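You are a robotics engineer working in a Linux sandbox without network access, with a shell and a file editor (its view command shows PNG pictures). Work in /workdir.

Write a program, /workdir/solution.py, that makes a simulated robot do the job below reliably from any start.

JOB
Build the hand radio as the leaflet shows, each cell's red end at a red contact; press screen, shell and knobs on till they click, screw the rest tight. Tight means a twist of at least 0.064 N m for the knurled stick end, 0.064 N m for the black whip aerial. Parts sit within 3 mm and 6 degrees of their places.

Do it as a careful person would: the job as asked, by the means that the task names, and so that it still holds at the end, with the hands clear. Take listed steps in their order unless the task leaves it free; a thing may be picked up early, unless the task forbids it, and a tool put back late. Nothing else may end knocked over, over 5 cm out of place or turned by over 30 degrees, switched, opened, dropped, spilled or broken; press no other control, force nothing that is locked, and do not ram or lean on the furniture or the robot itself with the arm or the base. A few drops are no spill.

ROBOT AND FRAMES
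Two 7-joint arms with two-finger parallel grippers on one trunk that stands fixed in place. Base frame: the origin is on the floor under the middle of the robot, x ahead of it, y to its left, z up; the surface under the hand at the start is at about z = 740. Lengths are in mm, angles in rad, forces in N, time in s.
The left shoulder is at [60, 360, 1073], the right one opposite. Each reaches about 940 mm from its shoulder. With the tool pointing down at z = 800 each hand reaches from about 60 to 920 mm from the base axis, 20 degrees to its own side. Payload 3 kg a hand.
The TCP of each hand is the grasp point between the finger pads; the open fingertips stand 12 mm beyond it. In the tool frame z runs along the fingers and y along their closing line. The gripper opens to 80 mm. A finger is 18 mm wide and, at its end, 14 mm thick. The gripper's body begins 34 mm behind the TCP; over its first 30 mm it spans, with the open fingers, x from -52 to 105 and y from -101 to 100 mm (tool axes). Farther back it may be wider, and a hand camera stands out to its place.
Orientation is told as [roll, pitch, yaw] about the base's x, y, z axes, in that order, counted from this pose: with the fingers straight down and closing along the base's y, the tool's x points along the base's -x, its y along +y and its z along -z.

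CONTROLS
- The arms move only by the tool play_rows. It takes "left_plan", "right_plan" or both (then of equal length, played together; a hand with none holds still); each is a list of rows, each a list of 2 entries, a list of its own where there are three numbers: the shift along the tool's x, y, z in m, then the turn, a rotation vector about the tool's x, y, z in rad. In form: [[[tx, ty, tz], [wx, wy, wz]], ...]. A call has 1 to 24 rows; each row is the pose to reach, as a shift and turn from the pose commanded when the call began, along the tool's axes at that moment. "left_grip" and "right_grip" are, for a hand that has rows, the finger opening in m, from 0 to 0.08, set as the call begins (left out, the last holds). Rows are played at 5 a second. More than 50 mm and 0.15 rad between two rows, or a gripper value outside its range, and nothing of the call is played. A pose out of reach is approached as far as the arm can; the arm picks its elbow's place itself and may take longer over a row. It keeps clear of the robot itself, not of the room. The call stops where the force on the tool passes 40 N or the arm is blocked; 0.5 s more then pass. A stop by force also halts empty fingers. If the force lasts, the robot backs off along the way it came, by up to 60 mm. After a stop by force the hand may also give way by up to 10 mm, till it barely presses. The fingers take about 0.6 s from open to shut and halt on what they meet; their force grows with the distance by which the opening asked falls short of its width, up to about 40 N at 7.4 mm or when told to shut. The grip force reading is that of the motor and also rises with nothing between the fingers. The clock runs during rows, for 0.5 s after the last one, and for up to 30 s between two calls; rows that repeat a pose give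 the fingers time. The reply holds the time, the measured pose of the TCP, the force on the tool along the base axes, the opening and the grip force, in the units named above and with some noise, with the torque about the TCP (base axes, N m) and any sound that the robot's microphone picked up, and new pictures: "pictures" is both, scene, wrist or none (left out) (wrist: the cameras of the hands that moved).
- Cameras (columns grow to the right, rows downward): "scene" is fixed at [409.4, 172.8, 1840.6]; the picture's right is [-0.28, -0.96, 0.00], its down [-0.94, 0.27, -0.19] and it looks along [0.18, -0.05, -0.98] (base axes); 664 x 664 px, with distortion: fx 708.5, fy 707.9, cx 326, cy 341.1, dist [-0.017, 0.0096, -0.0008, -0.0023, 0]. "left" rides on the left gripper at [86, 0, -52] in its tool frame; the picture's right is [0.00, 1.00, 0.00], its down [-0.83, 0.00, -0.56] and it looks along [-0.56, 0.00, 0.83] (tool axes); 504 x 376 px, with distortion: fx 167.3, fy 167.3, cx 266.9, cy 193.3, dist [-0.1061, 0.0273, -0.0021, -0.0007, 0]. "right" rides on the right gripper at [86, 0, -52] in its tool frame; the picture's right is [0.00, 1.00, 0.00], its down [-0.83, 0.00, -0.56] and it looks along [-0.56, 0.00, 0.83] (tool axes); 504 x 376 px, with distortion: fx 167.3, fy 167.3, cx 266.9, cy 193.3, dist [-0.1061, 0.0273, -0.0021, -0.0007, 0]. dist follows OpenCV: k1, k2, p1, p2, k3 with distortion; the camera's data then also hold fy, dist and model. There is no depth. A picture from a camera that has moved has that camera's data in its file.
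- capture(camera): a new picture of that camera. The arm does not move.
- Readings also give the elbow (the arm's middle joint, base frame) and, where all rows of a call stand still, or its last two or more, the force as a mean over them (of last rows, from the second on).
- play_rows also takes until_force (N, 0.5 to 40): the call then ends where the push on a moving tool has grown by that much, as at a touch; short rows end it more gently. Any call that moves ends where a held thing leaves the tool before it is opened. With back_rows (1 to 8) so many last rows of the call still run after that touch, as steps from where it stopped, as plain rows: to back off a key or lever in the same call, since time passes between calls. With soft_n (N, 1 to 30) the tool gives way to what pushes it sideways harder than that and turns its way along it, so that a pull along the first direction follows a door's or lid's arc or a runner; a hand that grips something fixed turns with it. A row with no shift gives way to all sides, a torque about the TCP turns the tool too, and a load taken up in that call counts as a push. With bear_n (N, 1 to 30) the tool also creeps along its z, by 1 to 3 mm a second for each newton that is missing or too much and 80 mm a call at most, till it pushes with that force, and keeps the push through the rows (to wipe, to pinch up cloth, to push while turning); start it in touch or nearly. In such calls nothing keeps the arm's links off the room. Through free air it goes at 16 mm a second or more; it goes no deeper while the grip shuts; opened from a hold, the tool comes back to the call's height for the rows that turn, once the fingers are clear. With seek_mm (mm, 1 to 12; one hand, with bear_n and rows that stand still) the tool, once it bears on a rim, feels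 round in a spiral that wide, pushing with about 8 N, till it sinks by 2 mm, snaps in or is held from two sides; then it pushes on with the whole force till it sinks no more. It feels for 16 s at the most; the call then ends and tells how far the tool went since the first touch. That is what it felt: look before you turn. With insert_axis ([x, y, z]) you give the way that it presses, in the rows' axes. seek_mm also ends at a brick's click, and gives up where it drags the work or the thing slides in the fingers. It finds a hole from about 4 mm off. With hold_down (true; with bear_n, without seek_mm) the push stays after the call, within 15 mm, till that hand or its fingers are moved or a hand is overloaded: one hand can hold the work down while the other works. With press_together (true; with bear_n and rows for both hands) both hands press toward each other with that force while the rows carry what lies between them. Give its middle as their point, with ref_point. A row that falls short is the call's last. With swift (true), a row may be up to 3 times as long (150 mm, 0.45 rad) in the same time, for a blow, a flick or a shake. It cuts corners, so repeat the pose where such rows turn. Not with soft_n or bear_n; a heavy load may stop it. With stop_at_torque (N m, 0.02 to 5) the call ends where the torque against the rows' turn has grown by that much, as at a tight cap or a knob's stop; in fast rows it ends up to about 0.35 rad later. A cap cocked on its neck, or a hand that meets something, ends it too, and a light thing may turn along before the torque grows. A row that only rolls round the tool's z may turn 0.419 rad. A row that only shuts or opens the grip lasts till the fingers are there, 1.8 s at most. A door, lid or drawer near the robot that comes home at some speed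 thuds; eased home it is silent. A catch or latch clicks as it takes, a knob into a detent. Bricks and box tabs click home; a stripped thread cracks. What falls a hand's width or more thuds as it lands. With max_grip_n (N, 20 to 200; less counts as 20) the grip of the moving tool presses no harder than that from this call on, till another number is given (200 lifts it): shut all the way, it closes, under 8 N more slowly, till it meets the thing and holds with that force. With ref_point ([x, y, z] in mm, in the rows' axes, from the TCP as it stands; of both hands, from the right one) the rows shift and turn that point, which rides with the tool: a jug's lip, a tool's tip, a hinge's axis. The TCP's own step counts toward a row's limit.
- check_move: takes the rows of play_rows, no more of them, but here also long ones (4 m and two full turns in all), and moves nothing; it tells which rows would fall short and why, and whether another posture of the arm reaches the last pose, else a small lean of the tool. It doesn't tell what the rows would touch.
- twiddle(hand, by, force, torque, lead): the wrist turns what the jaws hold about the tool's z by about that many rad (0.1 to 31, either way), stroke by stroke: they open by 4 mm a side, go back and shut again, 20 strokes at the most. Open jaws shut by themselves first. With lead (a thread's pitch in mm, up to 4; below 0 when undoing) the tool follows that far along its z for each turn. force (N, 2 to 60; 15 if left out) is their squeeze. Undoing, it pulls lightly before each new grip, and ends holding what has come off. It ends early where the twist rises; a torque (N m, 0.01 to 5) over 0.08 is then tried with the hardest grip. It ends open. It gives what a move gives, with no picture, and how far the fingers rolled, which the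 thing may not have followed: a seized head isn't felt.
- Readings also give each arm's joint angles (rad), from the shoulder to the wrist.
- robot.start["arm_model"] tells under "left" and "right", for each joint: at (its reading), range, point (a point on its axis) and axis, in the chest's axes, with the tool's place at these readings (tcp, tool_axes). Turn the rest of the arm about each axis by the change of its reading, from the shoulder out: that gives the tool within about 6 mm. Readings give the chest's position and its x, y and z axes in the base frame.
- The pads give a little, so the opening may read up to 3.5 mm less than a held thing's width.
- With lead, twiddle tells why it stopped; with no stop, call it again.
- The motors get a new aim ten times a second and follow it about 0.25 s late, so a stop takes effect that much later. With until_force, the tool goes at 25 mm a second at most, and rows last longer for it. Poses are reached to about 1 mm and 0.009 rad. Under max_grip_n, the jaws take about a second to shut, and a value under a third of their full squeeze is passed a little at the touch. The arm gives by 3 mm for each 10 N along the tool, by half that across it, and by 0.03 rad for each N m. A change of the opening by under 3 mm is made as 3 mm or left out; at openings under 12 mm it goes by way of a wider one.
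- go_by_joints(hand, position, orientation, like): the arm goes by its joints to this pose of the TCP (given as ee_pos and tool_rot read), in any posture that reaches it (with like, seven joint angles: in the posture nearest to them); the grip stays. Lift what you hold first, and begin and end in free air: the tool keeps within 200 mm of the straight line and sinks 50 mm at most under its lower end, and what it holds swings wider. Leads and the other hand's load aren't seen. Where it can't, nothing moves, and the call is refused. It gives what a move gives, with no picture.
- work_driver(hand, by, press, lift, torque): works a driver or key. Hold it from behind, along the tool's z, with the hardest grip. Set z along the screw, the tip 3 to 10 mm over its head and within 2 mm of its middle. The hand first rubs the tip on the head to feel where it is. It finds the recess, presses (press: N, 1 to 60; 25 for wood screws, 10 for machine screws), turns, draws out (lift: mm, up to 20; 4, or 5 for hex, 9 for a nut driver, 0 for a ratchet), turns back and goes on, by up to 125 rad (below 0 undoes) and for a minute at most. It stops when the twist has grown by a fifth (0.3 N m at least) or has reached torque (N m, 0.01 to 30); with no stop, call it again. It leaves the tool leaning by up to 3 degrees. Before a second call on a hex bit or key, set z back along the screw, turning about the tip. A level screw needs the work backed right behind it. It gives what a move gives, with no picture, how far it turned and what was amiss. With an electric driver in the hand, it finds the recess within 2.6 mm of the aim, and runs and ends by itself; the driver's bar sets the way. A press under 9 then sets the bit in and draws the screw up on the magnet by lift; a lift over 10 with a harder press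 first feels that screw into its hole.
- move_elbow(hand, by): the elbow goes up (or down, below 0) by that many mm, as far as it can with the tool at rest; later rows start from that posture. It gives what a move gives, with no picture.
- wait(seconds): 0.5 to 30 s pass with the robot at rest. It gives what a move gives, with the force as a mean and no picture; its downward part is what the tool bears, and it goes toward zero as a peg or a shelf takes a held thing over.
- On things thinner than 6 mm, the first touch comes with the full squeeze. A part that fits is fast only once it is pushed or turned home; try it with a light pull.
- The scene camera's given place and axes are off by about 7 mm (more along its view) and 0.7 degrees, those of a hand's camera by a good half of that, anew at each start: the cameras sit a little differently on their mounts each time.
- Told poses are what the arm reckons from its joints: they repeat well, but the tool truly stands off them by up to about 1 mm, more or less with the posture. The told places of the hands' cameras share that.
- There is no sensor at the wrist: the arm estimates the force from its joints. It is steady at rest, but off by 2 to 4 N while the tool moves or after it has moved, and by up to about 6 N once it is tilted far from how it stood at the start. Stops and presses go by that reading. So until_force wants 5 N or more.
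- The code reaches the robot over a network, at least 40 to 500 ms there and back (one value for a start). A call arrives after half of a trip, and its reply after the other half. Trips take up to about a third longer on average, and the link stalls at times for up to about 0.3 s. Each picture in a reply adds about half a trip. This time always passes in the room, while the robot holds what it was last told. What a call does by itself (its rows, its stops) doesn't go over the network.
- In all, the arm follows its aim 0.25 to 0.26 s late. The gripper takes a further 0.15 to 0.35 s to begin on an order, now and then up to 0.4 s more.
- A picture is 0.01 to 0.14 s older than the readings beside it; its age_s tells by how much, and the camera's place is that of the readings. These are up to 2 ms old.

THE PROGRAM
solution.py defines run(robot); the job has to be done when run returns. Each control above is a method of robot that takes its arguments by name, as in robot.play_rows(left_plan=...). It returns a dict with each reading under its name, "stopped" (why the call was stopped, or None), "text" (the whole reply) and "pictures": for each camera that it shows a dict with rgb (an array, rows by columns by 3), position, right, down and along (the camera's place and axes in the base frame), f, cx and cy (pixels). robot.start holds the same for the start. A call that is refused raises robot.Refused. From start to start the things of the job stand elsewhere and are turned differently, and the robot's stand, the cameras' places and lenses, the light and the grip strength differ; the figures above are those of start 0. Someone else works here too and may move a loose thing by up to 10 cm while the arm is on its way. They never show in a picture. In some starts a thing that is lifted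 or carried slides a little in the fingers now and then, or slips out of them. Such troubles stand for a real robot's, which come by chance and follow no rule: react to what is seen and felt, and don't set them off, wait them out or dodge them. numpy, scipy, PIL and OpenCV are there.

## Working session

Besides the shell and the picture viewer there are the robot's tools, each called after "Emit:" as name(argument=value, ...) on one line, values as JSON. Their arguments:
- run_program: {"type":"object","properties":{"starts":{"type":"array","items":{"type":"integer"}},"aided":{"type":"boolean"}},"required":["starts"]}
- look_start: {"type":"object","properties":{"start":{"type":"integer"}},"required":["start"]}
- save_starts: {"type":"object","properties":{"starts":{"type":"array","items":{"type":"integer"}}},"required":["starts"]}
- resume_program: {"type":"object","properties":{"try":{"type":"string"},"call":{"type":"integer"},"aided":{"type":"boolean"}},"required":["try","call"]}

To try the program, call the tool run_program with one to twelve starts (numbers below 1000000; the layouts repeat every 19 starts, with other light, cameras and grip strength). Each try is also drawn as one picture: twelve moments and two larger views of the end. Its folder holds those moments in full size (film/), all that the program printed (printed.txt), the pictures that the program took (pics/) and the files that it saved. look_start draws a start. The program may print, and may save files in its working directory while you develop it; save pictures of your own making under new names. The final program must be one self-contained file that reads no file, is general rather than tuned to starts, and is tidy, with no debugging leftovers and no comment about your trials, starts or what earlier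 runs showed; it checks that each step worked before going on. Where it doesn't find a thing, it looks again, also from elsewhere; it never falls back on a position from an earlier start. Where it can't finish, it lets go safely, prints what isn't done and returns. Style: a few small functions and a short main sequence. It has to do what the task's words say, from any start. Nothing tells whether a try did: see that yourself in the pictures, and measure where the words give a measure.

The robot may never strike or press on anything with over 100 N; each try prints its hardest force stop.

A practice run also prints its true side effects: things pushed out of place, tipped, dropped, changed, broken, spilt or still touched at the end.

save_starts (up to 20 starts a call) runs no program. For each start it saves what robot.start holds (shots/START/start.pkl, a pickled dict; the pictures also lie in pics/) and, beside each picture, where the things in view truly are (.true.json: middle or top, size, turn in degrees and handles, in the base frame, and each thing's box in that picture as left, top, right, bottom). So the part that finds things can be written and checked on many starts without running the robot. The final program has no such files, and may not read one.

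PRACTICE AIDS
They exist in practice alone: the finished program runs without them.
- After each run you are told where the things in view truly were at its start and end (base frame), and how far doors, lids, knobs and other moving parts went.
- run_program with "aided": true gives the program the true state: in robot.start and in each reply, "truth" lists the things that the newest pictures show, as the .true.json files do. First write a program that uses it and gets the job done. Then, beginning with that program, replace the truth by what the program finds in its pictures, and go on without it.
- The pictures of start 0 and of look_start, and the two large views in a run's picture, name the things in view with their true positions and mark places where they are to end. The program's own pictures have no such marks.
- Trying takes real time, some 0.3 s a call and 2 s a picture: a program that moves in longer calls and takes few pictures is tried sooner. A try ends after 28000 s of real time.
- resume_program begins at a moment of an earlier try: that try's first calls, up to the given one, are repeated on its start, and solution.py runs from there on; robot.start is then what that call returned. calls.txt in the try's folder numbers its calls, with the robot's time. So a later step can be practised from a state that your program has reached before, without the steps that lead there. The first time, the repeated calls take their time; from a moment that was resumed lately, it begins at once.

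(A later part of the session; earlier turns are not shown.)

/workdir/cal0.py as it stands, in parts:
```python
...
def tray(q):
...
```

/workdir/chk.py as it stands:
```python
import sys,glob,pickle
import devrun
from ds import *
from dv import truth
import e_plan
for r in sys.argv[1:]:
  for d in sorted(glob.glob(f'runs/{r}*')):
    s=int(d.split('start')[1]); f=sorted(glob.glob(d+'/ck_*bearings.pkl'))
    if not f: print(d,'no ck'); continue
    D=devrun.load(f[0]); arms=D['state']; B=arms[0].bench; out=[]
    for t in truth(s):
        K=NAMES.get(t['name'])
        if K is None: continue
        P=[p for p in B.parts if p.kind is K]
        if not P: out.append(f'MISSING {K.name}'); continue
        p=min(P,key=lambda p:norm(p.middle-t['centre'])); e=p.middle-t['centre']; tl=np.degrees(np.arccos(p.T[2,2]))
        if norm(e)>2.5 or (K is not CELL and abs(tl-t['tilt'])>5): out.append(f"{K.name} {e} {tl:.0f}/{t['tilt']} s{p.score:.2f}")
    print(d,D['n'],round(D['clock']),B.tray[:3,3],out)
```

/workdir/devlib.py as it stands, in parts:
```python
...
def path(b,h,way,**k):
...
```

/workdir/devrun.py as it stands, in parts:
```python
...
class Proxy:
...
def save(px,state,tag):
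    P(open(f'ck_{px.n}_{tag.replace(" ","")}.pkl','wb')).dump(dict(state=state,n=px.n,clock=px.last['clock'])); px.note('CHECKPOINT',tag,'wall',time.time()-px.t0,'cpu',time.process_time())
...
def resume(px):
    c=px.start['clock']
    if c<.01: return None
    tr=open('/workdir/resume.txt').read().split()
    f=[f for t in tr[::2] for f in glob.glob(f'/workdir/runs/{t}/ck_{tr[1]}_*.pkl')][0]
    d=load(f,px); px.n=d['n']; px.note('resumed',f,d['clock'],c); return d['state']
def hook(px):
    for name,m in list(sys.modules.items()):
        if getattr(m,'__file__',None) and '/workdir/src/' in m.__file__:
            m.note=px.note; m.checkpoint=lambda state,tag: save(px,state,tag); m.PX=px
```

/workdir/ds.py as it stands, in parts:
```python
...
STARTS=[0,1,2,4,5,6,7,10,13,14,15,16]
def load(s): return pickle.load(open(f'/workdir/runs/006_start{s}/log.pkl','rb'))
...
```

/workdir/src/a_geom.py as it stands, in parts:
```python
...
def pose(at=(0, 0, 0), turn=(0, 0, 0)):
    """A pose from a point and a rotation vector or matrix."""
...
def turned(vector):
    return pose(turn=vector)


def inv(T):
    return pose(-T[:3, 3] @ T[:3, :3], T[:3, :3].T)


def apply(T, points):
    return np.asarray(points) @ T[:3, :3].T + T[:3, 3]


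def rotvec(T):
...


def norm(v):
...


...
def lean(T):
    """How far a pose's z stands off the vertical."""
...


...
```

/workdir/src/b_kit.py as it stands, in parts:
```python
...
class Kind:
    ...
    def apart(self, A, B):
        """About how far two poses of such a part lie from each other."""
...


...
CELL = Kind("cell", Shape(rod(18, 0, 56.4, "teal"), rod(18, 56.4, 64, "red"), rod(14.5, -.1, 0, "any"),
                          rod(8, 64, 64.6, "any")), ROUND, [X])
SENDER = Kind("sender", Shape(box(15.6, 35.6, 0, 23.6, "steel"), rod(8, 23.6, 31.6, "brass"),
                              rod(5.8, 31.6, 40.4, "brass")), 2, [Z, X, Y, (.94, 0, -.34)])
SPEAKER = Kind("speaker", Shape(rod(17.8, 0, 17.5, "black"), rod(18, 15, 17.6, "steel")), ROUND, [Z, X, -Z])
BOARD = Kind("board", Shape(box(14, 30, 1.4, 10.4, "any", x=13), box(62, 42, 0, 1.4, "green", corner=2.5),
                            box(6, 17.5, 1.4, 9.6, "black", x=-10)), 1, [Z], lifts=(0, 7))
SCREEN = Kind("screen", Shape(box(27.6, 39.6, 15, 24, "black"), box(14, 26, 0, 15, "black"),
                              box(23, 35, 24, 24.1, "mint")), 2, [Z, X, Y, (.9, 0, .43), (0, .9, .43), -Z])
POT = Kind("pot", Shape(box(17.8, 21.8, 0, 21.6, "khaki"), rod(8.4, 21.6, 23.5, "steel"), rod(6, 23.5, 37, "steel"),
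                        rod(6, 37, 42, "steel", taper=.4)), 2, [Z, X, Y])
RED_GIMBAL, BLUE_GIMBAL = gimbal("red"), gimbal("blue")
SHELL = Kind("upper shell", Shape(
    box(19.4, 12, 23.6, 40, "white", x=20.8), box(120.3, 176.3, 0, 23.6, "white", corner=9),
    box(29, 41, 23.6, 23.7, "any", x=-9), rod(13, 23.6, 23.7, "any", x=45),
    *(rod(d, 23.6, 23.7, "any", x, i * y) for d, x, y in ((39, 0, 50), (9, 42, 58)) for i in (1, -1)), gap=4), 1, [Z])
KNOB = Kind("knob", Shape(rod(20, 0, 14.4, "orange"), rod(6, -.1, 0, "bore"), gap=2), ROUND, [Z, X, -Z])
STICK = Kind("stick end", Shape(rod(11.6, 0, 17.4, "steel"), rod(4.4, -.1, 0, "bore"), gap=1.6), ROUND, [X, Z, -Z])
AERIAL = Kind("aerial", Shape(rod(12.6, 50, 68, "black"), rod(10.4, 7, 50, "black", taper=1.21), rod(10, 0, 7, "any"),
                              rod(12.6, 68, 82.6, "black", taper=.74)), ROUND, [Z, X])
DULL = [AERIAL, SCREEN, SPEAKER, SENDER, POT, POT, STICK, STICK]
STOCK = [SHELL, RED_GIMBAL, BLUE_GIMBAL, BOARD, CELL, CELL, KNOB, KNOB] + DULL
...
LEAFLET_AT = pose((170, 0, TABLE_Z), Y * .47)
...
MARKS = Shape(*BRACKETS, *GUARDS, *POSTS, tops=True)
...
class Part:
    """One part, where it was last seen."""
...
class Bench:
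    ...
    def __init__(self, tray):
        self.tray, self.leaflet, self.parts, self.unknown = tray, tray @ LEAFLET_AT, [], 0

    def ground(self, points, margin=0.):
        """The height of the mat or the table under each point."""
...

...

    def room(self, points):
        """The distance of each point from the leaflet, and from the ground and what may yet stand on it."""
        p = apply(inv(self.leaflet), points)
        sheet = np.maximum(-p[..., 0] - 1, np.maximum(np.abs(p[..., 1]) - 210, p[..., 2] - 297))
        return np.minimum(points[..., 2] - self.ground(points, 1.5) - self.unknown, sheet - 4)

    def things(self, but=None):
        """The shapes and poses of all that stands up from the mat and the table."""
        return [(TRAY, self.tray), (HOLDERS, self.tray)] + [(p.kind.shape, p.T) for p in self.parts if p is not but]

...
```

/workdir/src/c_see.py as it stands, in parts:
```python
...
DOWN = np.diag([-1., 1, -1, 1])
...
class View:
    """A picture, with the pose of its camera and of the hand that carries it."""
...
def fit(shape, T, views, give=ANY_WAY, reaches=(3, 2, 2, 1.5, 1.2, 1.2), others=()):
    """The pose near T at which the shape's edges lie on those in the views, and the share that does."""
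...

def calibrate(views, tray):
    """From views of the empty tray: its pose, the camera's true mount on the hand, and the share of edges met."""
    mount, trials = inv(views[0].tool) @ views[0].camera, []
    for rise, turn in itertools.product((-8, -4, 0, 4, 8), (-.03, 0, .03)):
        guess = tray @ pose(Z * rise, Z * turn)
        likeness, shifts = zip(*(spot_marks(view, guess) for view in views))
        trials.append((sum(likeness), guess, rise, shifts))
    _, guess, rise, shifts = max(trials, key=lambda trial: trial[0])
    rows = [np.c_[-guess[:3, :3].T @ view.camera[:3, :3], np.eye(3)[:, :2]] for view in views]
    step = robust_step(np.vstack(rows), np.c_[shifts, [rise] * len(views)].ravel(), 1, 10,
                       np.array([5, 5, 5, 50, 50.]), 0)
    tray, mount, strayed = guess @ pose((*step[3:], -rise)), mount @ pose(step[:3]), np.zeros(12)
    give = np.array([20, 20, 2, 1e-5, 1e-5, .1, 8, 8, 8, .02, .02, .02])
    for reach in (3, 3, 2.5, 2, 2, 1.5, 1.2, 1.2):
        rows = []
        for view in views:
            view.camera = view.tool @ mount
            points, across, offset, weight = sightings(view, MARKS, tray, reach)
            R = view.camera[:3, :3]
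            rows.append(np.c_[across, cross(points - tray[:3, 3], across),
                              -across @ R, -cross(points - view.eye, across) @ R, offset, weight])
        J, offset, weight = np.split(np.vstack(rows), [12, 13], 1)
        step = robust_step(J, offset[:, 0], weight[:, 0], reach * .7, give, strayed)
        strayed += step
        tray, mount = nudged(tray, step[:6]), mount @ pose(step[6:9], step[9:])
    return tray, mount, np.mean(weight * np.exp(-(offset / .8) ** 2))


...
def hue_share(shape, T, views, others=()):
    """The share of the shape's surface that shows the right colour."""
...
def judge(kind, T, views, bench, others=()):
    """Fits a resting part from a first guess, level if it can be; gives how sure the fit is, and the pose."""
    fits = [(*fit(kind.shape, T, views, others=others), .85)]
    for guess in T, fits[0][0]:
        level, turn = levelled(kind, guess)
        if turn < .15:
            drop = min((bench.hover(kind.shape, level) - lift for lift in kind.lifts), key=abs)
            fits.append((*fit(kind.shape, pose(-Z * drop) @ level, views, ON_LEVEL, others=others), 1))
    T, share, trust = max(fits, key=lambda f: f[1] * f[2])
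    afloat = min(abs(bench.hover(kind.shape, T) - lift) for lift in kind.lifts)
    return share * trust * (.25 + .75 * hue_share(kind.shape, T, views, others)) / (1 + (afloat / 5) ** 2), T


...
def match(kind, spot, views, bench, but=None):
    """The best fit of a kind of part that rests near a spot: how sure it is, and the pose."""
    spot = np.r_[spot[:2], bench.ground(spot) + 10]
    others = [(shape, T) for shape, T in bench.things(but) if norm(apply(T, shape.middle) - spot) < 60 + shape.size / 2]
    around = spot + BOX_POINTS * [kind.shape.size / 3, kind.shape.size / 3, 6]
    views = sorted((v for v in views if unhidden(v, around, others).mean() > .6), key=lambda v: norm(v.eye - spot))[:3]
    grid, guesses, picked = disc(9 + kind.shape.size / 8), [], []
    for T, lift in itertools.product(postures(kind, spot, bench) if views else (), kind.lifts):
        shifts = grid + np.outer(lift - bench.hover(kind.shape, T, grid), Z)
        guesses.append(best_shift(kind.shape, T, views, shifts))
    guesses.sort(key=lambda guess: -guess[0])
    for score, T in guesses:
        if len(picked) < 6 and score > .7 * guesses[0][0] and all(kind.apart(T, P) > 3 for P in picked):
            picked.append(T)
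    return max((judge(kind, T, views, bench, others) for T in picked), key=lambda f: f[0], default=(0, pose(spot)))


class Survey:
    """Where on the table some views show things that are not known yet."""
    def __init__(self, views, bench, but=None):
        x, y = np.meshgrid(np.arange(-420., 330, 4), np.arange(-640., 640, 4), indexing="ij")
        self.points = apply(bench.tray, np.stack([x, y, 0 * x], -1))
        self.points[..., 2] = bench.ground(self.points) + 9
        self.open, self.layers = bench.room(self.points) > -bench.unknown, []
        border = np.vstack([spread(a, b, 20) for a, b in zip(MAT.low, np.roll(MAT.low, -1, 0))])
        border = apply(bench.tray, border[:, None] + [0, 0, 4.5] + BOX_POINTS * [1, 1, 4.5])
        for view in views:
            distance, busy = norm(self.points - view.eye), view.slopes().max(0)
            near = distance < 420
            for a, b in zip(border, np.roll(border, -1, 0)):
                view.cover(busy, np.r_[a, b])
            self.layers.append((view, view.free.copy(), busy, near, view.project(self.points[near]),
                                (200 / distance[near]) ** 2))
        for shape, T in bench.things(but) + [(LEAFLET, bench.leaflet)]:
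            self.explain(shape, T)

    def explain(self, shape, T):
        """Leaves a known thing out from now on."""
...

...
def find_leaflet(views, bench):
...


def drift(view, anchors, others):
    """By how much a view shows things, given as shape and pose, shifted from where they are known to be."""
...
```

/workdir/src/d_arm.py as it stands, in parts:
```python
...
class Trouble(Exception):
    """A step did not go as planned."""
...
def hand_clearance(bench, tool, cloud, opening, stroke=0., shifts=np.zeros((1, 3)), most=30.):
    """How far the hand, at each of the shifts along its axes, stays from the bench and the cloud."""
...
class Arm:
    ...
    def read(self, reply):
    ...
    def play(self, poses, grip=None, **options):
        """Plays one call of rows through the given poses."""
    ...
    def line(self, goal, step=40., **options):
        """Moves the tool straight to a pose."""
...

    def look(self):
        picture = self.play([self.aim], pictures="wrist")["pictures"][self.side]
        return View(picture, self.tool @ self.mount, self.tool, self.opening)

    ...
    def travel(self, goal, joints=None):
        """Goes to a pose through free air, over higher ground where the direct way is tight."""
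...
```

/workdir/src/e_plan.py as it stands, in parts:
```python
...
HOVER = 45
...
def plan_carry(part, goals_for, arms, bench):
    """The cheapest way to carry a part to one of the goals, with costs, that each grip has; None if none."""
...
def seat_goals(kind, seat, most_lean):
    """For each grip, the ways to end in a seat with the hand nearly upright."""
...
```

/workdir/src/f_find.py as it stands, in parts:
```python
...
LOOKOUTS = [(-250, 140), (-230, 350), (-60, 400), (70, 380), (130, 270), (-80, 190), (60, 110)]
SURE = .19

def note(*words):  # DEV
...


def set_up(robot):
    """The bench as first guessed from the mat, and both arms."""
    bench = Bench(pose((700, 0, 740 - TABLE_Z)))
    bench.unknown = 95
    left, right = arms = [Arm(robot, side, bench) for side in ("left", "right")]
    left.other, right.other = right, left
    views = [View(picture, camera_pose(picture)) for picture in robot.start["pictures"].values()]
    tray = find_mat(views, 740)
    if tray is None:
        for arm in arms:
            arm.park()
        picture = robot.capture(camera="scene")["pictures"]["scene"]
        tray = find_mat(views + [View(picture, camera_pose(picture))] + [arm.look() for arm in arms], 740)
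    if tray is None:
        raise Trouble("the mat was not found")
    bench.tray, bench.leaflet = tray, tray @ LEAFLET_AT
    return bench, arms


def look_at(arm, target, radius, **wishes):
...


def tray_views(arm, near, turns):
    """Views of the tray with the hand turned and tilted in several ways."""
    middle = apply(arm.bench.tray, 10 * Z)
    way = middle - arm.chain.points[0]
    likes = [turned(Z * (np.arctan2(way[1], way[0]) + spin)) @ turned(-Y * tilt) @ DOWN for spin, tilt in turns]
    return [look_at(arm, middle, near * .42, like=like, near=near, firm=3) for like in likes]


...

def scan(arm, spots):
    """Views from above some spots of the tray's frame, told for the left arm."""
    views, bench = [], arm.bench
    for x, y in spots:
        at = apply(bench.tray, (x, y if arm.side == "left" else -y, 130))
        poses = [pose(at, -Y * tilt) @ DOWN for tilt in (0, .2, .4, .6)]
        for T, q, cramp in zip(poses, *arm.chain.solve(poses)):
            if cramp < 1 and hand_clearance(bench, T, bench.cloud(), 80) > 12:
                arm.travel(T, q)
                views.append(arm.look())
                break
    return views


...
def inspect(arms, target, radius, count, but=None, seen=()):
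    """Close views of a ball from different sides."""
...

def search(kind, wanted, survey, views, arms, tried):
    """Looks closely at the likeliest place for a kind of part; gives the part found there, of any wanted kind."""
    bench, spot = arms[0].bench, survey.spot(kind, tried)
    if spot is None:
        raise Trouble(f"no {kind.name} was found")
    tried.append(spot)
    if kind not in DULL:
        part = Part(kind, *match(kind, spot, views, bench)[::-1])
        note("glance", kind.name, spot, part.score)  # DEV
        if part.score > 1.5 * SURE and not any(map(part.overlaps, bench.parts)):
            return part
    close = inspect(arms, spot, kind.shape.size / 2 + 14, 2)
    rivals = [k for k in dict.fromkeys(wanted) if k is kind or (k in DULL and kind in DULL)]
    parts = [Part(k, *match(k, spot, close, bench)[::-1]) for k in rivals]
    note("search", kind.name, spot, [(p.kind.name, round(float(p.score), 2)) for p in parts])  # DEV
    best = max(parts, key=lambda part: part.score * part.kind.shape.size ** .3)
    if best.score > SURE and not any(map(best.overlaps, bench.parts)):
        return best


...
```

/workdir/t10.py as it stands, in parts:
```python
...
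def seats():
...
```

```bash
cd /workdir && OMP_NUM_THREADS=1 python chk.py 008; grep -A12 '^#' runs/008_start3/trace.txt | grep -v '^  [0-9]' | cut -c1-220; grep -h 'tune\|CHECK' runs/008_start{0,8,11}/trace.txt
```

```text
runs/008_start0 130 280 [700.72  50.95 749.2 ] ['pot [ -73.98 -272.73   -9.08] 0/0 s0.55', 'stick end [ -9.19 161.5   -0.38] 90/90 s0.56']
runs/008_start11 133 257 [650.34 -49.82 749.48] ['upper shell [ 3.62  0.43 -0.01] 0/0 s0.40', 'knob [ 2.58 -1.82  0.53] 0/0 s0.31', 'knob [ 2.66 -2.85  0.52] 0/0 s0.60', 'stick end [ 0.02 -2.56 -0.42] 93/90 s0.50', 'stick end [-53.98 153.44  -9.42] 93/90 s0.50', 'aerial [2.67 1.88 0.57] 0/0 s0.44']
runs/008_start3 136 268 [ 649.58 -100.41  749.29] ['red gimbal [ 2.41  2.17 -0.19] 0/0 s0.25', 'pot [-0.75 -2.4   0.19] 0/0 s0.65', 'stick end [ 310.72 -169.94   -8.97] 90/90 s0.22', 'stick end [315.72 -90.94  -8.97] 90/90 s0.22']
runs/008_start8 120 278 [649.85   0.25 749.05] ['knob [-2.34  1.12  0.16] 0/0 s0.37']
#9 tune left [ 649.49 -100.47  749.21] 0.0069 [-3.05  1.13 -3.66] 0.763
--
#34 tune right [ 650.23 -100.48  749.69] -0.00196 [-3.62  1.52 -5.32] 0.873
--
#48 glance upper shell [ 671.15 -340.32  758.21] 0.692
#48 glance red gimbal [654.78 291.58 749.21] 0.246
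#55 search red gimbal [654.78 291.58 749.21] [('red gimbal', 0.25)]
#55 glance blue gimbal [655.75 151.58 758.21] 0.368
#55 glance board [616.36  63.31 758.21] 0.427
#55 glance cell [587.34 211.11 758.21] 0.263
#59 search cell [587.34 211.11 758.21] [('cell', 0.35)]
#59 glance cell [491.2  230.45 749.21] 0.266
#63 search cell [491.2  230.45 749.21] [('cell', 0.36)]
#63 glance knob [ 526.18 -201.32  758.21] 0.266
#70 search knob [ 526.18 -201.32  758.21] [('knob', 0.45)]
#70 glance knob [ 474.51 -249.68  749.21] 0.351
#77 search aerial [731.83 140.11 758.21] [('aerial', 0.08), ('screen', 0.33), ('speaker', 0.16), ('sender', 0.19), ('pot', 0.07), ('stick end', 0.2)]
#82 search aerial [ 758.62 -263.72  758.21] [('aerial', 0.6), ('speaker', 0.25), ('sender', 0.16), ('pot', 0.07), ('stick end', 0.3)]
#90 search speaker [ 729.79 -143.92  758.21] [('speaker', 0.56), ('sender', 0.09), ('pot', 0.05), ('stick end', 0.18)]
#94 search sender [465.41 -89.74 749.21] [('sender', 0.22), ('pot', 0.65), ('stick end', 0.37)]
#100 search sender [ 839.   -319.17  749.21] [('sender', 0.16), ('pot', 0.16), ('stick end', 0.22)]
#107 search sender [487.73 154.42 749.21] [('sender', 0.21), ('pot', 0.55), ('stick end', 0.37)]
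#113 search sender [750.67 308.24 749.21] [('sender', 0.17), ('stick end', 0.31)]
#117 search sender [738.95 268.16 758.21] [('sender', 0.34)]
#127 tune left [ 649.58 -100.41  749.29] 0.00405 [ 0.51 -0.06 -0.33] 0.777
#136 tune right [ 649.43 -100.46  748.57] 0.0083 [-0.12 -0.62  0.59] 0.883
#136 CHECKPOINT bearings wall 410.3 cpu 39.6
#9 tune left [700.73  50.91 748.88] -0.00159 [-4.85 -0.79 -4.21] 0.884
#34 tune right [700.26  50.06 748.74] -0.0037 [-2.16  0.31 -2.73] 0.83
#121 tune left [700.72  50.95 749.2 ] 0.00393 [-0.4  -0.03 -0.35] 0.887
#130 tune right [700.66  50.85 749.34] 0.00404 [-0.4   0.11 -0.48] 0.837
#130 CHECKPOINT bearings wall 411.5 cpu 34.7
#9 tune left [649.97   0.18 748.98] -0.000993 [-0.37  1.25  0.7 ] 0.889
#34 tune right [650.14   0.09 749.58] 0.00508 [-2.28 -0.67  8.19] 0.871
#111 tune left [649.85   0.25 749.05] 0.00282 [-0.5  -0.11  0.04] 0.892
#120 tune right [649.99   0.17 748.74] -0.00428 [ 0.39 -0.43  0.15] 0.868
#120 CHECKPOINT bearings wall 392.0 cpu 30.1
#11 tune left [650.32 -49.79 749.27] 0.00612 [1.99 2.54 2.77] 0.756
#36 tune right [650.21 -50.11 749.42] -0.00906 [-1.73  1.31 -0.59] 0.828
#124 tune left [650.34 -49.82 749.48] 0.00667 [ 0.2  -0.39 -0.29] 0.781
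#133 tune right [650.18 -49.81 748.75] 0.0173 [-0.45 -0.    0.23] 0.808
#133 CHECKPOINT bearings wall 390.9 cpu 34.3
/workdir/chk.py:16: RuntimeWarning: invalid value encountered in arccos
  p=min(P,key=lambda p:norm(p.middle-t['centre'])); e=p.middle-t['centre']; tl=np.degrees(np.arccos(p.T[2,2]))
```

```bash
cd /workdir && for s in 0 11 8; do grep '^#.*search' runs/008_start$s/trace.txt | grep -v 'gimbal\|cell\|knob\|board' | cut -c1-220; echo; done; ls runs/008_start0/pics | head -5; cat runs/008_start0/pics/$(ls runs/008_start0/pics | grep json | head -3 | tail -1) | head -c 900
```

```text
#55 search aerial [785.11 290.77 757.88] [('aerial', 0.11), ('screen', 0.56), ('speaker', 0.16), ('sender', 0.15), ('pot', 0.06), ('stick end', 0.24)]
#62 search aerial [ 812.46 -113.27  757.88] [('aerial', 0.45), ('speaker', 0.13), ('sender', 0.13), ('pot', 0.06), ('stick end', 0.08)]
#69 search speaker [772.93 178.79 757.88] [('speaker', 0.57), ('sender', 0.11), ('pot', 0.06), ('stick end', 0.17)]
#76 search sender [536.9  159.17 748.88] [('sender', 0.21), ('pot', 0.55), ('stick end', 0.33)]
#81 search sender [536.69  31.17 748.88] [('sender', 0.16), ('pot', 0.24), ('stick end', 0.56)]
#89 search sender [865.12 298.65 748.88] [('sender', 0.15), ('pot', 0.18), ('stick end', 0.28)]
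#93 search sender [865.18 334.65 748.88] [('sender', 0.52), ('pot', 0.15)]
#99 search pot [909.07 266.58 748.88] [('pot', 0.13)]
#106 search pot [ 892.38 -169.4   748.88] [('pot', 0.14)]
#112 search pot [ 544.43 -132.84  748.88] [('pot', 0.19)]

#69 search aerial [740.04 322.76 758.27] [('aerial', 0.08), ('screen', 0.39), ('speaker', 0.18), ('sender', 0.26), ('pot', 0.07), ('stick end', 0.24)]
#76 search aerial [ 763.32 -213.11  758.27] [('aerial', 0.44), ('speaker', 0.16), ('sender', 0.19), ('pot', 0.08), ('stick end', 0.13)]
#81 search speaker [749.41  98.81 758.27] [('speaker', 0.4), ('sender', 0.09), ('pot', 0.08), ('stick end', 0.21)]
#88 search sender [546.42 -66.43 758.27] [('sender', 0.09), ('pot', 0.5), ('stick end', 0.38)]
#92 search sender [537.98   5.52 758.27] [('sender', 0.12), ('pot', 0.58), ('stick end', 0.33)]
#99 search sender [844.84 191.4  749.27] [('sender', 0.56), ('stick end', 0.42)]
#107 search stick end [474.32 -50.87 749.27] [('stick end', 0.5)]
#114 search stick end [809.38 103.18 749.27] [('stick end', 0.29)]

#55 search aerial [706.34 372.12 757.98] [('aerial', 0.15), ('screen', 0.52), ('speaker', 0.23), ('sender', 0.19), ('pot', 0.07), ('stick end', 0.25)]
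#62 search aerial [ 757.81 -163.93  757.98] [('aerial', 0.43), ('speaker', 0.18), ('sender', 0.14), ('pot', 0.06), ('stick end', 0.19)]
#68 search speaker [725.99  24.1  757.98] [('speaker', 0.57), ('sender', 0.13), ('pot', 0.09), ('stick end', 0.19)]
#75 search sender [542.04  68.28 757.98] [('sender', 0.12), ('pot', 0.61), ('stick end', 0.4)]
#81 search sender [854.31 347.97 748.98] [('sender', 0.64), ('pot', 0.27), ('stick end', 0.37)]
#88 search pot [ 477.86 -103.65  748.98] [('pot', 0.27), ('stick end', 0.58)]
#95 search pot [490.13 164.33 748.98] [('pot', 0.59), ('stick end', 0.32)]
#102 search stick end [ 405.77 -195.58  748.98] [('stick end', 0.51)]

000_left.json
000_left.png
000_right.json
000_right.png
000_scene.json
{"position": [409.4, 172.8, 1840.6], "right": [-0.2776, -0.9607, 0.0], "down": [-0.9436, 0.2727, -0.1877], "along": [0.1803, -0.0521, -0.9822], "f": 708.5, "cx": 326.0, "cy": 341.1, "fy": 707.9, "dist": [-0.017, 0.0096, -0.0008, -0.0023, 0], "model": "radial", "age_s": 0.061}
```

```bash
cd /workdir && cat > t2.py <<'E'
from ds import *
import time
for s in STARTS:
    d=load(s); line=f'{s:2d} '
    for h in('left','right'):
      for extra in (0,1):
        vs=[View(e['picture'],e['tool']@d['mount'][h],e['tool']) for e in d['log'] if e['side']==h and (e['tag']=='tray')]
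        more=[View(e['picture'],e['tool']@d['mount'][h],e['tool']) for e in d['log'] if e['side']==h and (e['tag']=='survey')]
        tr,M,sh=calibrate(vs,d['tray']@pose((3,-2,0)),more if extra else [])
        line+=f'{h[0]} {tr[:3,3]-d["tray"][:3,3]} {rotvec(tr)[2]*1e3:5.1f} {sh:.2f} | '
    print(line)
E
python - <<'E'
p='/workdir/src/c_see.py'; s=open(p).read()
s=s.replace('''def calibrate(views, tray):
    """From views of the empty tray: its pose, the camera's true mount on the hand, and the share of edges met."""''','''def calibrate(views, tray, distant):
    """From views of the empty tray: its pose, the camera's true mount on the hand, and the share of edges met."""''')
s=s.replace('''    for reach in (3, 3, 2.5, 2, 2, 1.5, 1.2, 1.2):
        rows = []
        for view in views:
''','''    for reach in (3, 3, 2.5, 2, 2, 2, 1.5, 1.2, 1.2):
        rows = []
        for view in views + [view for view in distant if reach < 3 and norm(view.eye - tray[:3, 3]) < 330]:
''')
open(p,'w').write(s)
E
OMP_NUM_THREADS=1 python t2.py
```

```text
 0 l [ 0.64  1.05 -0.08]  -3.9 0.95 | l [ 0.64  1.04 -0.09]   0.9 0.93 | r [0.2  0.11 0.24]  -2.4 0.87 | r [0.21 0.11 0.22]  -0.8 0.83 | 
 1 l [-0.02  0.09  0.03]   0.1 0.84 | l [-0.03  0.11  0.04]   1.7 0.83 | r [-0.11 -0.24 -0.19] -10.1 0.90 | r [-0.11 -0.25 -0.18]  -0.9 0.85 | 
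 2 l [ 0.1  -0.14  0.47]   0.2 0.91 | l [ 0.1  -0.14  0.47]   0.8 0.91 | r [-0.03 -1.16 -0.47]  -3.6 0.93 | r [-0.03 -1.18 -0.46]  -1.0 0.86 | 
 4 l [-0.58  0.33 -0.55]  -0.7 0.84 | l [-0.56  0.32 -0.56]  -1.3 0.82 | r [-0.19 -0.2   0.19]   1.0 0.93 | r [-0.21 -0.21  0.25]   0.8 0.87 | 
 5 l [-0.29  0.26 -0.82]  -0.5 0.94 | l [-0.29  0.25 -0.81]   0.7 0.92 | r [-0.23  0.3   0.3 ] -10.2 0.80 | r [-0.23  0.28  0.29]   0.5 0.72 | 
 6 l [0.03 0.3  0.28]   1.6 0.92 | l [0.04 0.29 0.22]   0.5 0.91 | r [-0.01  0.48  0.36]   1.0 0.95 | r [-0.02  0.49  0.35]  -0.5 0.91 | 
 7 l [0.1  0.11 0.59]  -2.8 0.92 | l [0.11 0.1  0.59]  -1.2 0.91 | r [-0.14  0.16  0.39]  -2.4 0.93 | r [-0.13  0.16  0.35]  -0.9 0.87 | 
10 l [ 0.31 -0.07  0.03]  -0.8 0.93 | l [ 0.31 -0.07  0.03]   2.7 0.92 | r [0.2  0.27 0.08]  -4.0 0.92 | r [0.2  0.26 0.08]   0.9 0.85 | 
13 l [ 0.04  0.04 -0.03]   1.0 0.80 | l [ 0.04  0.04 -0.03]  -0.0 0.78 | r [-0.43 -0.82 -0.74]  -0.1 0.80 | r [-0.45 -0.83 -0.67]  -0.4 0.73 | 
14 l [ 0.6  -0.17  1.09]   8.7 0.78 | l [ 0.6  -0.17  1.11]  -0.5 0.76 | r [-0.35  0.3   0.22] -13.9 0.90 | r [-0.34  0.28  0.23]   0.7 0.84 | 
15 l [0.08 0.28 0.49]  -1.6 0.87 | l [0.08 0.27 0.49]   2.1 0.85 | r [-0.57  0.55  0.45]   3.9 0.93 | r [-0.57  0.53  0.5 ]   1.9 0.87 | 
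16 l [-0.73  0.81 -0.78]  -2.4 0.90 | l [-0.74  0.81 -0.75]  -0.8 0.89 | r [-0.3   0.27 -0.2 ]   5.1 0.86 | r [-0.28  0.24 -0.19]   1.4 0.78 | 
```

```bash
cd /workdir && python - <<'E'
p='/workdir/src/f_find.py'; s=open(p).read()
a=s.index('def tray_views'); b=s.index('def scan')
s=s[:a]+'''def tray_views(arm, near):
    """Views of the tray with the hand turned and tilted in several ways."""
    middle, views = apply(arm.bench.tray, 10 * Z), []
    way = middle - arm.chain.points[0]
    for spin, tilt in ((-1.5, 0), (0, .55), (0, 0), (1.5, 0))[::1 if arm.side == "left" else -1]:
        like = turned(Z * (np.arctan2(way[1], way[0]) + spin)) @ turned(-Y * tilt) @ DOWN
        views.append(look_at(arm, middle, near * .42, like=like, near=near, firm=3))
    return views


def tune(arm, views, distant):
    """Finds from views of the empty tray how the camera sits on the hand and how the arm's reckoning is off."""
    tray, mount, share = calibrate(views, arm.bench.tray, distant)
    note("tune", arm.side, tray[:3, 3], rotvec(tray)[2], (inv(arm.mount) @ mount)[:3, 3], share)  # DEV
    if share < .45:
        raise Trouble("the lower shell was not found")
    if arm.side == "left":
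        arm.bench.tray = tray
    back = pose(arm.bench.tray[:3, 3] - tray[:3, 3])
    arm.mount, arm.bias, arm.tool, arm.aim = mount, arm.bias @ inv(back), back @ arm.tool, back @ arm.aim
    for view in views + distant:
        view.tool = back @ view.tool
        view.camera = view.tool @ mount


'''+s[b:]
a=s.index('def search')
s=s[:a]+'''def identify(kind, spot, wanted, views, arms):
    """The part that best fits what lies at a spot; where the views leave doubt, the hand looks closer."""
    bench = arms[0].bench
    parts = [] if kind in DULL else [match(kind, spot, views, bench)]
    if not parts or parts[0].score < SURE:
        close = inspect(arms, spot, kind.shape.size / 2 + 16, 2)
        parts = [match(k, spot, close, bench) for k in dict.fromkeys(wanted) if k is kind or {k, kind} <= set(DULL)]
    note("identify", kind.name, spot, [(p.kind.name, round(float(p.score), 2)) for p in parts])  # DEV
    return max(parts, key=lambda part: part.score)


def take_stock(views, arms, least):
    """Finds in some views the parts that are not known yet, if they fit at least so well."""
    bench = arms[0].bench
    survey, tried = Survey(views, bench), {kind.telltale: [] for kind in STOCK}
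    for kind in dict.fromkeys(bench.missing()):
        misses = 0
        while kind in bench.missing() and misses < 5:
            spot = survey.spot(kind, tried[kind.telltale])
            if spot is None:
                break
            tried[kind.telltale].append(spot)
            part = identify(kind, spot, bench.missing(), views, arms)
            if part.score > least and not any(map(part.overlaps, bench.parts)):
                bench.parts.append(part)
                survey.explain(part.kind.shape, part.T)
            else:
                misses += 1


def search_bench(arms):
    """Looks all over the bench, from new places each time, till no part is missing."""
    for shift, least in ((35, SURE), (-35, SURE), (0, LIKELY)):
        if arms[0].bench.missing():
            take_stock([view for arm in arms for view in scan(arm, np.add(LOOKOUTS, (-20, shift)))], arms, least)


def get_bearings(arms):
    """Finds the tray, the leaflet and all parts, and tunes both cameras."""
    bench, views = arms[0].bench, {}
    for arm in arms:
        views[arm] = tray_views(arm, 175), scan(arm, LOOKOUTS)
        tune(arm, *views[arm])
    everything = [view for near, distant in views.values() for view in near + distant]
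    bench.leaflet = find_leaflet(everything, bench)
    take_stock(everything, arms, SURE)
    for arm, (near, distant) in views.items():
        tune(arm, near + tray_views(arm, 110), distant)
    search_bench(arms)
'''
s=s.replace("SURE = .19","SURE, LIKELY = .28, .17")
s=s.replace("    bench.unknown = 95\n","")
open(p,'w').write(s)

p='/workdir/src/b_kit.py'; s=open(p).read()
s=s.replace("""        self.tray, self.leaflet, self.parts, self.unknown = tray, tray @ LEAFLET_AT, [], 0
""","""        self.tray, self.leaflet, self.parts = tray, tray @ LEAFLET_AT, []

    def missing(self):
        kinds = list(STOCK)
        for part in self.parts:
            kinds.remove(part.kind)
        return kinds
""")
s=s.replace("""        return np.minimum(points[..., 2] - self.ground(points, 1.5) - self.unknown, sheet - 4)
""","""        unknown = max((kind.shape.corners[:, 2].max() for kind in self.missing()), default=0)
        return np.minimum(points[..., 2] - self.ground(points, 1.5) - unknown, sheet - 4)
""")
open(p,'w').write(s)

p='/workdir/src/c_see.py'; s=open(p).read()
s=s.replace('''"""Fits a resting part from a first guess, level if it can be; gives how sure the fit is, and the pose."""''','''"""Fits a resting part from a first guess, level if it can be. Small parts score less, as they fit by chance."""''')
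s=s.replace("""    return share * trust * (.25 + .75 * hue_share(kind.shape, T, views, others)) / (1 + (afloat / 5) ** 2), T
""","""    share *= trust * (.25 + .75 * hue_share(kind.shape, T, views, others)) / (1 + (afloat / 5) ** 2)
    return Part(kind, T, share * min(1, kind.shape.size / 40) ** .3)
""")
s=s.replace('''"""The best fit of a kind of part that rests near a spot: how sure it is, and the pose."""''','''"""The best fit of a kind of part that rests near a spot."""''')
s=s.replace("""    return max((judge(kind, T, views, bench, others) for T in picked), key=lambda f: f[0], default=(0, pose(spot)))
""","""    parts = [judge(kind, T, views, bench, others) for T in picked]
    return max(parts, key=lambda part: part.score, default=Part(kind, pose(spot), 0))
""")
s=s.replace("self.open, self.layers = bench.room(self.points) > -bench.unknown, []","self.open, self.layers = bench.room(self.points + 100 * Z) > 55 * (np.abs(y) < 215) * (x > 160), []")
open(p,'w').write(s)
E
grep -n "self.open" src/c_see.py
```

```text
340:        self.open, self.layers = bench.room(self.points + 100 * Z) > 55 * (np.abs(y) < 215) * (x > 160), []
361:        sums, weights = np.zeros(self.open.shape), np.full(self.open.shape, .2)
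367:        evidence = cv2.GaussianBlur(np.expm1(sums / weights) * self.open, (0, 0), kind.shape.size / 18)
```

```bash
cd /workdir && python - <<'E'
p='/workdir/src/b_kit.py'; s=open(p).read()
a=s.index('    def room(self'); b=s.index('    def things')
s=s[:a]+'''    def from_leaflet(self, points):
        p = apply(inv(self.leaflet), points)
        return np.maximum(-p[..., 0] - 1, np.maximum(np.abs(p[..., 1]) - 210, p[..., 2] - 297))

    def room(self, points):
        """The distance of each point from the leaflet, and from the ground and what may yet stand on it."""
        unknown = max((kind.shape.corners[:, 2].max() for kind in self.missing()), default=0)
        return np.minimum(points[..., 2] - self.ground(points, 1.5) - unknown, self.from_leaflet(points) - 4)

'''+s[b:]
open(p,'w').write(s)
p='/workdir/src/c_see.py'; s=open(p).read()
s=s.replace("bench.room(self.points + 100 * Z) > 55 * (np.abs(y) < 215) * (x > 160), []","bench.from_leaflet(self.points) > 14, []")
open(p,'w').write(s)
p='/workdir/src/d_arm.py'; s=open(p).read()
s=s.replace('''    def look(self):
        picture = self.play([self.aim], pictures="wrist")["pictures"][self.side]''','''    def look(self, **options):
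        picture = self.play([self.aim], pictures="wrist", **options)["pictures"][self.side]''')
open(p,'w').write(s)
E
cat > src/g_job.py <<'E'
from f_find import *  # DEV


# ---------------------------------------------------------------- handling parts

def checkpoint(state, tag):  # DEV
    pass  # DEV


class Seat:
    """A part's place in the radio, how far above it the way in begins, and the push that takes the part home."""

    def __init__(self, kind, at, depth, push, turn=(0, 0, 0)):
        self.kind, self.T, self.depth, self.push, self.part = kind, pose(at, turn), depth, push, None


def radio_seats():
    return [*(Seat(CELL, (-44, y + 32.3, 16), 14, 15, X * np.pi / 2) for y in (48.5, -48.5)),
            Seat(SENDER, (45, 0, 4.5), 8, 8), Seat(SPEAKER, (-43, 0, 4.5), 6.5, 8), Seat(BOARD, (1.5, 0, 8.5), 8, 8),
            Seat(SCREEN, (-8.6, 0, 10), 10, 25), *(Seat(POT, (42, y, 4.5), 7.5, 8) for y in (58, -58)),
            Seat(RED_GIMBAL, (0, 50, 4.5), 8.5, 8), Seat(BLUE_GIMBAL, (0, -50, 4.5), 8.5, 8),
            Seat(SHELL, (0, 0, 11.9), 25, 30), *(Seat(KNOB, (42, y, 36), 11, 25) for y in (58, -58)),
            *(Seat(STICK, (0, y, 43), 9, 5) for y in (50, -50)), Seat(AERIAL, (45, 0, 36), 9, 5)]


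def neighbours(bench, part, point):
    return [(shape, T) for shape, T in bench.things(part) if norm(apply(T, shape.middle) - point) < 70 + shape.size / 2]


def locate(part, arms):
    """Measures a loose part from close by; if it is gone, finds it or its like again."""
    bench, kind = arms[0].bench, part.kind
    views = inspect(arms, part.middle, kind.shape.size / 2 + 6, 2, but=part)
    found = judge(kind, part.T, views, bench, neighbours(bench, part, part.middle))
    if found.score < 1.3 * SURE:
        found = max(found, match(kind, part.middle, views, bench, part), key=lambda p: p.score)
    note("locate", kind.name, found.score, found.middle, kind.apart(found.T, part.T), lean(found.T))  # DEV
    if found.score > LIKELY + .05:
        part.T = found.T
        return part
    bench.parts.remove(part)
    take_stock(views + inspect(arms, part.middle, 110, 2), arms, SURE)
    search_bench(arms)
    raise Trouble(f"the {kind.name} was not where it had been")


def settle(arm, goal):
    """Goes the last bit to a pose, and makes up for what the arm stops short."""
    arm.line(goal)
    arm.line(goal @ inv(arm.tool) @ arm.aim)
    note("settle", (inv(goal) @ arm.tool)[:3, 3], rotvec(inv(goal) @ arm.tool) * 1000)  # DEV


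def pick_up(part, plan):
    arm, bench = plan.arm, plan.arm.bench
    cloud, goal = bench.cloud(part), part.T @ inv(plan.hold)
    stroke = next((s for s in (22, 16, 11, 8) if hand_clearance(bench, goal, cloud, plan.width, s)[0] > 1.5), 6)
    arm.travel(pose(Z * HOVER) @ goal)
    view = arm.look(grip=plan.width + stroke)
    shift, share = drift(view, [(part.kind.shape, part.T)], neighbours(bench, part, part.middle))
    note("pick", part.kind.name, arm.side, "stroke", stroke, "drift", shift, share)  # DEV
    if share < .3:
        raise Trouble(f"the {part.kind.name} is not under the hand")
    part.T = pose(shift) @ part.T
    goal = pose(shift) @ goal
    if arm.line(goal, until_force=8)["stopped"]:
        note("stopped", (inv(goal) @ arm.tool)[:3, 3])  # DEV
    note("at grip", (inv(goal) @ arm.tool)[:3, 3], rotvec(inv(goal) @ arm.tool) * 1000)  # DEV
    before = arm.tool
    view = arm.look(grip=0, max_grip_n=45)
    hold = inv(before) @ part.T
    hold[1, 3] = plan.hold[1, 3]
    hold[:3, :3] = plan.hold[:3, :3]
    arm.held, arm.hold = part, hold
    note("gripped", arm.opening, "of", plan.width, in_hand(arm, view))  # DEV
    arm.line(pose(Z * HOVER) @ arm.aim)
    note("lifted", in_hand(arm, arm.look()))  # DEV


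def in_hand(arm, view):
    shape = arm.held.kind.shape
    T, share = fit(shape, arm.held.T, [view], np.array([2, 2, 2, .03, .03, .03]))
    A, B = (apply(inv(arm.tool) @ P, shape.middle) for P in (T, arm.held.T))
    return A - B, (arm.tool[:3, :3].T @ rotvec(T @ inv(arm.held.T))) * 1000, round(float(share), 2)


def aim_at(arm, seat, goal):
    """Hovers over a seat; gives the tool's pose with the part in it, as seen from there."""
    bench = arm.bench
    arm.travel(pose(Z * HOVER) @ goal @ inv(arm.hold))
    view = arm.look()
    anchors = [(p.kind.shape, p.T) for p in bench.parts if p.seated]
    shift, share = drift(view, [(MARKS, bench.tray)], anchors + [(arm.held.kind.shape, arm.held.T)])
    note("aim", shift, share, "in hand", in_hand(arm, view))  # DEV
    return pose(shift) @ goal @ inv(arm.hold)


def let_go(arm, width):
    arm.held = None
    arm.play([arm.aim], grip=width + 5)
    arm.line(pose(Z * HOVER) @ arm.aim)


def insert(arm, seat, home):
    def state(tag, reply):
        note(tag, (arm.tool - home)[:3, 3], arm.force, reply["stopped"])  # DEV
    settle(arm, pose(Z * (seat.depth + 3)) @ home)
    state("down", arm.line(pose(-Z * (seat.depth + 6)) @ arm.aim, step=2, until_force=6))
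    if arm.tool[2, 3] - home[2, 3] > 2.5:
        state("seek", arm.play([arm.aim], bear_n=seat.push, seek_mm=3))
    else:
        state("push", arm.play([arm.aim] * 6, bear_n=seat.push))


def fit_part(seat, arms):
    bench = arms[0].bench
    goal = bench.tray @ seat.T
    part = min((p for p in bench.parts if p.kind is seat.kind and not p.seated), key=lambda p: norm(p.middle - goal[:3, 3]))
    locate(part, arms)
    plan = plan_carry(part, seat_goals(seat.kind, goal, .2), arms, bench)
    if plan is None:
        raise Trouble("no plan")
    note("plan", plan.arm.side, plan.cost, inv(plan.hold)[:3, 3], lean(part.T @ inv(plan.hold)), lean(plan.goal @ inv(plan.hold)))  # DEV
    pick_up(part, plan)
    home = aim_at(plan.arm, seat, plan.goal)
    checkpoint((arms, SEATS, plan.arm, seat, home, plan.width), "hover" + seat.kind.name)  # DEV
    insert(plan.arm, seat, home)
    let_go(plan.arm, plan.width)
    plan.arm.look()
    part.T, part.seated, seat.part = goal, True, part
E
cat > solution.py <<'E'
import sys,traceback
def run(robot):
    sys.path[:0]=['/workdir','/workdir/src']
    import devrun, g_job as m, pickle
    px=devrun.Proxy(robot); devrun.hook(px)
    try:
        st=devrun.resume(px)
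        if st is None:
            bench,arms=m.set_up(px); seats=m.radio_seats()
            m.get_bearings(arms); devrun.save(px,(arms,seats),'bearings')
        else: arms,seats=st[:2]
        m.SEATS=seats
        for seat in seats[:6]:
            for k in range(2):
                if seat.part: break
                try: m.fit_part(seat,arms); devrun.save(px,(arms,seats),'done'+seat.kind.name)
                except m.Trouble as e: px.note('TROUBLE',e)
    except Exception: px.note(traceback.format_exc())
E
sed -i "s/arms=D\['state'\]; B/arms=D['state'][0]; B/; s/np.arccos(p.T\[2,2\])/np.arccos(np.clip(p.T[2,2],-1,1))/" chk.py; sed -i 's/^import e_plan/import g_job/' chk.py
```

```text
(no output)
```

Emit:
run_program(starts=[3,11], aided=true)

```text
start 3: the program ran to its end; ended at 623 s after 325 calls; force stops 0; side effects: none; picture: runs/009_start3/film.png
truly, at the start (base frame, mm): round cell middle [501.0, 228.0, 756.0], turned -21.0 degrees; red stick gimbal middle [641.0, 281.0, 773.0], turned 55.0 degrees; trim pot middle [464.0, -89.0, 761.0], turned -160.0 degrees; round cell middle [589.0, 205.0, 758.0], turned -90.0 degrees; blue stick gimbal middle [665.0, 140.0, 773.0], turned -90.0 degrees; trim pot middle [493.0, 153.0, 761.0], turned -82.0 degrees; small speaker middle [739.0, -147.0, 758.0], turned -107.0 degrees; main circuit board middle [631.0, 65.0, 761.0], turned -90.0 degrees; sender module middle [743.0, 282.0, 769.0], turned -109.0 degrees; radio screen middle [740.0, 140.0, 761.0], turned -90.0 degrees; upper radio shell middle [655.0, -345.0, 769.0], turned -90.0 degrees; orange trim knob middle [476.0, -245.0, 747.0], turned -63.0 degrees; orange trim knob middle [529.0, -198.0, 756.0], turned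 17.0 degrees; knurled stick end middle [527.0, -154.0, 755.0], turned 173.0 degrees; knurled stick end middle [522.0, -233.0, 755.0], turned 156.0 degrees; black whip aerial middle [755.0, -260.0, 790.0], turned -90.0 degrees
truly, at the end (base frame, mm): round cell middle [607.0, -148.0, 766.0], turned -90.0 degrees; red stick gimbal middle [641.0, 281.0, 773.0], turned 55.0 degrees; trim pot middle [464.0, -89.0, 761.0], turned -160.0 degrees; round cell middle [606.0, -52.0, 766.0], turned -89.0 degrees; blue stick gimbal middle [665.0, 140.0, 773.0], turned -90.0 degrees; trim pot middle [493.0, 153.0, 761.0], turned -82.0 degrees; small speaker middle [607.0, -100.0, 763.0], turned -168.0 degrees; main circuit board middle [651.0, -100.0, 763.0], turned -90.0 degrees; sender module middle [695.0, -99.0, 774.0], turned -90.0 degrees; radio screen middle [641.0, -100.0, 772.0], turned -90.0 degrees; upper radio shell middle [655.0, -345.0, 769.0], turned -90.0 degrees; orange trim knob middle [476.0, -245.0, 747.0], turned -63.0 degrees; orange trim knob middle [529.0, -198.0, 756.0], turned 17.0 degrees; knurled stick end middle [526.0, -154.0, 755.0], turned 178.0 degrees; knurled stick end middle [521.0, -233.0, 755.0], turned 151.0 degrees; black whip aerial middle [755.0, -260.0, 790.0], turned -90.0 degrees

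start 11: the program ran to its end; ended at 705 s after 403 calls; force stops 0; side effects: none; picture: runs/009_start11/film.png
truly, at the start (base frame, mm): round cell middle [433.0, 180.0, 749.0], turned 99.0 degrees; red stick gimbal middle [649.0, 328.0, 773.0], turned -173.0 degrees; trim pot middle [540.0, -67.0, 770.0], turned 125.0 degrees; round cell middle [589.0, 255.0, 758.0], turned -90.0 degrees; blue stick gimbal middle [665.0, 190.0, 773.0], turned -90.0 degrees; trim pot middle [526.0, 9.0, 770.0], turned 158.0 degrees; small speaker middle [756.0, 100.0, 758.0], turned 97.0 degrees; main circuit board middle [631.0, 115.0, 761.0], turned -90.0 degrees; sender module middle [858.0, 185.0, 760.0], turned -21.0 degrees; radio screen middle [747.0, 326.0, 761.0], turned 136.0 degrees; upper radio shell middle [655.0, -295.0, 769.0], turned -90.0 degrees; orange trim knob middle [446.0, -173.0, 747.0], turned -16.0 degrees; orange trim knob middle [421.0, -239.0, 747.0], turned 105.0 degrees; knurled stick end middle [473.0, -49.0, 746.0], turned 131.0 degrees; knurled stick end middle [527.0, -205.0, 755.0], turned 47.0 degrees; black whip aerial middle [755.0, -210.0, 790.0], turned -90.0 degrees
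truly, at the end (base frame, mm): round cell middle [606.0, -98.0, 766.0], turned -90.0 degrees; red stick gimbal middle [649.0, 328.0, 773.0], turned -173.0 degrees; trim pot middle [540.0, -67.0, 770.0], turned 125.0 degrees; round cell middle [605.0, -2.0, 766.0], turned -90.0 degrees; blue stick gimbal middle [665.0, 190.0, 773.0], turned -90.0 degrees; trim pot middle [526.0, 9.0, 770.0], turned 158.0 degrees; small speaker middle [607.0, -50.0, 763.0], turned 15.0 degrees; main circuit board middle [651.0, -49.0, 763.0], turned -90.0 degrees; sender module middle [858.0, 185.0, 760.0], turned -21.0 degrees; radio screen middle [641.0, -49.0, 772.0], turned 90.0 degrees; upper radio shell middle [655.0, -295.0, 769.0], turned -90.0 degrees; orange trim knob middle [446.0, -173.0, 747.0], turned -16.0 degrees; orange trim knob middle [421.0, -239.0, 747.0], turned 105.0 degrees; knurled stick end middle [473.0, -49.0, 746.0], turned 131.0 degrees; knurled stick end middle [527.0, -204.0, 755.0], turned 108.0 degrees; black whip aerial middle [755.0, -210.0, 790.0], turned -90.0 degrees
```

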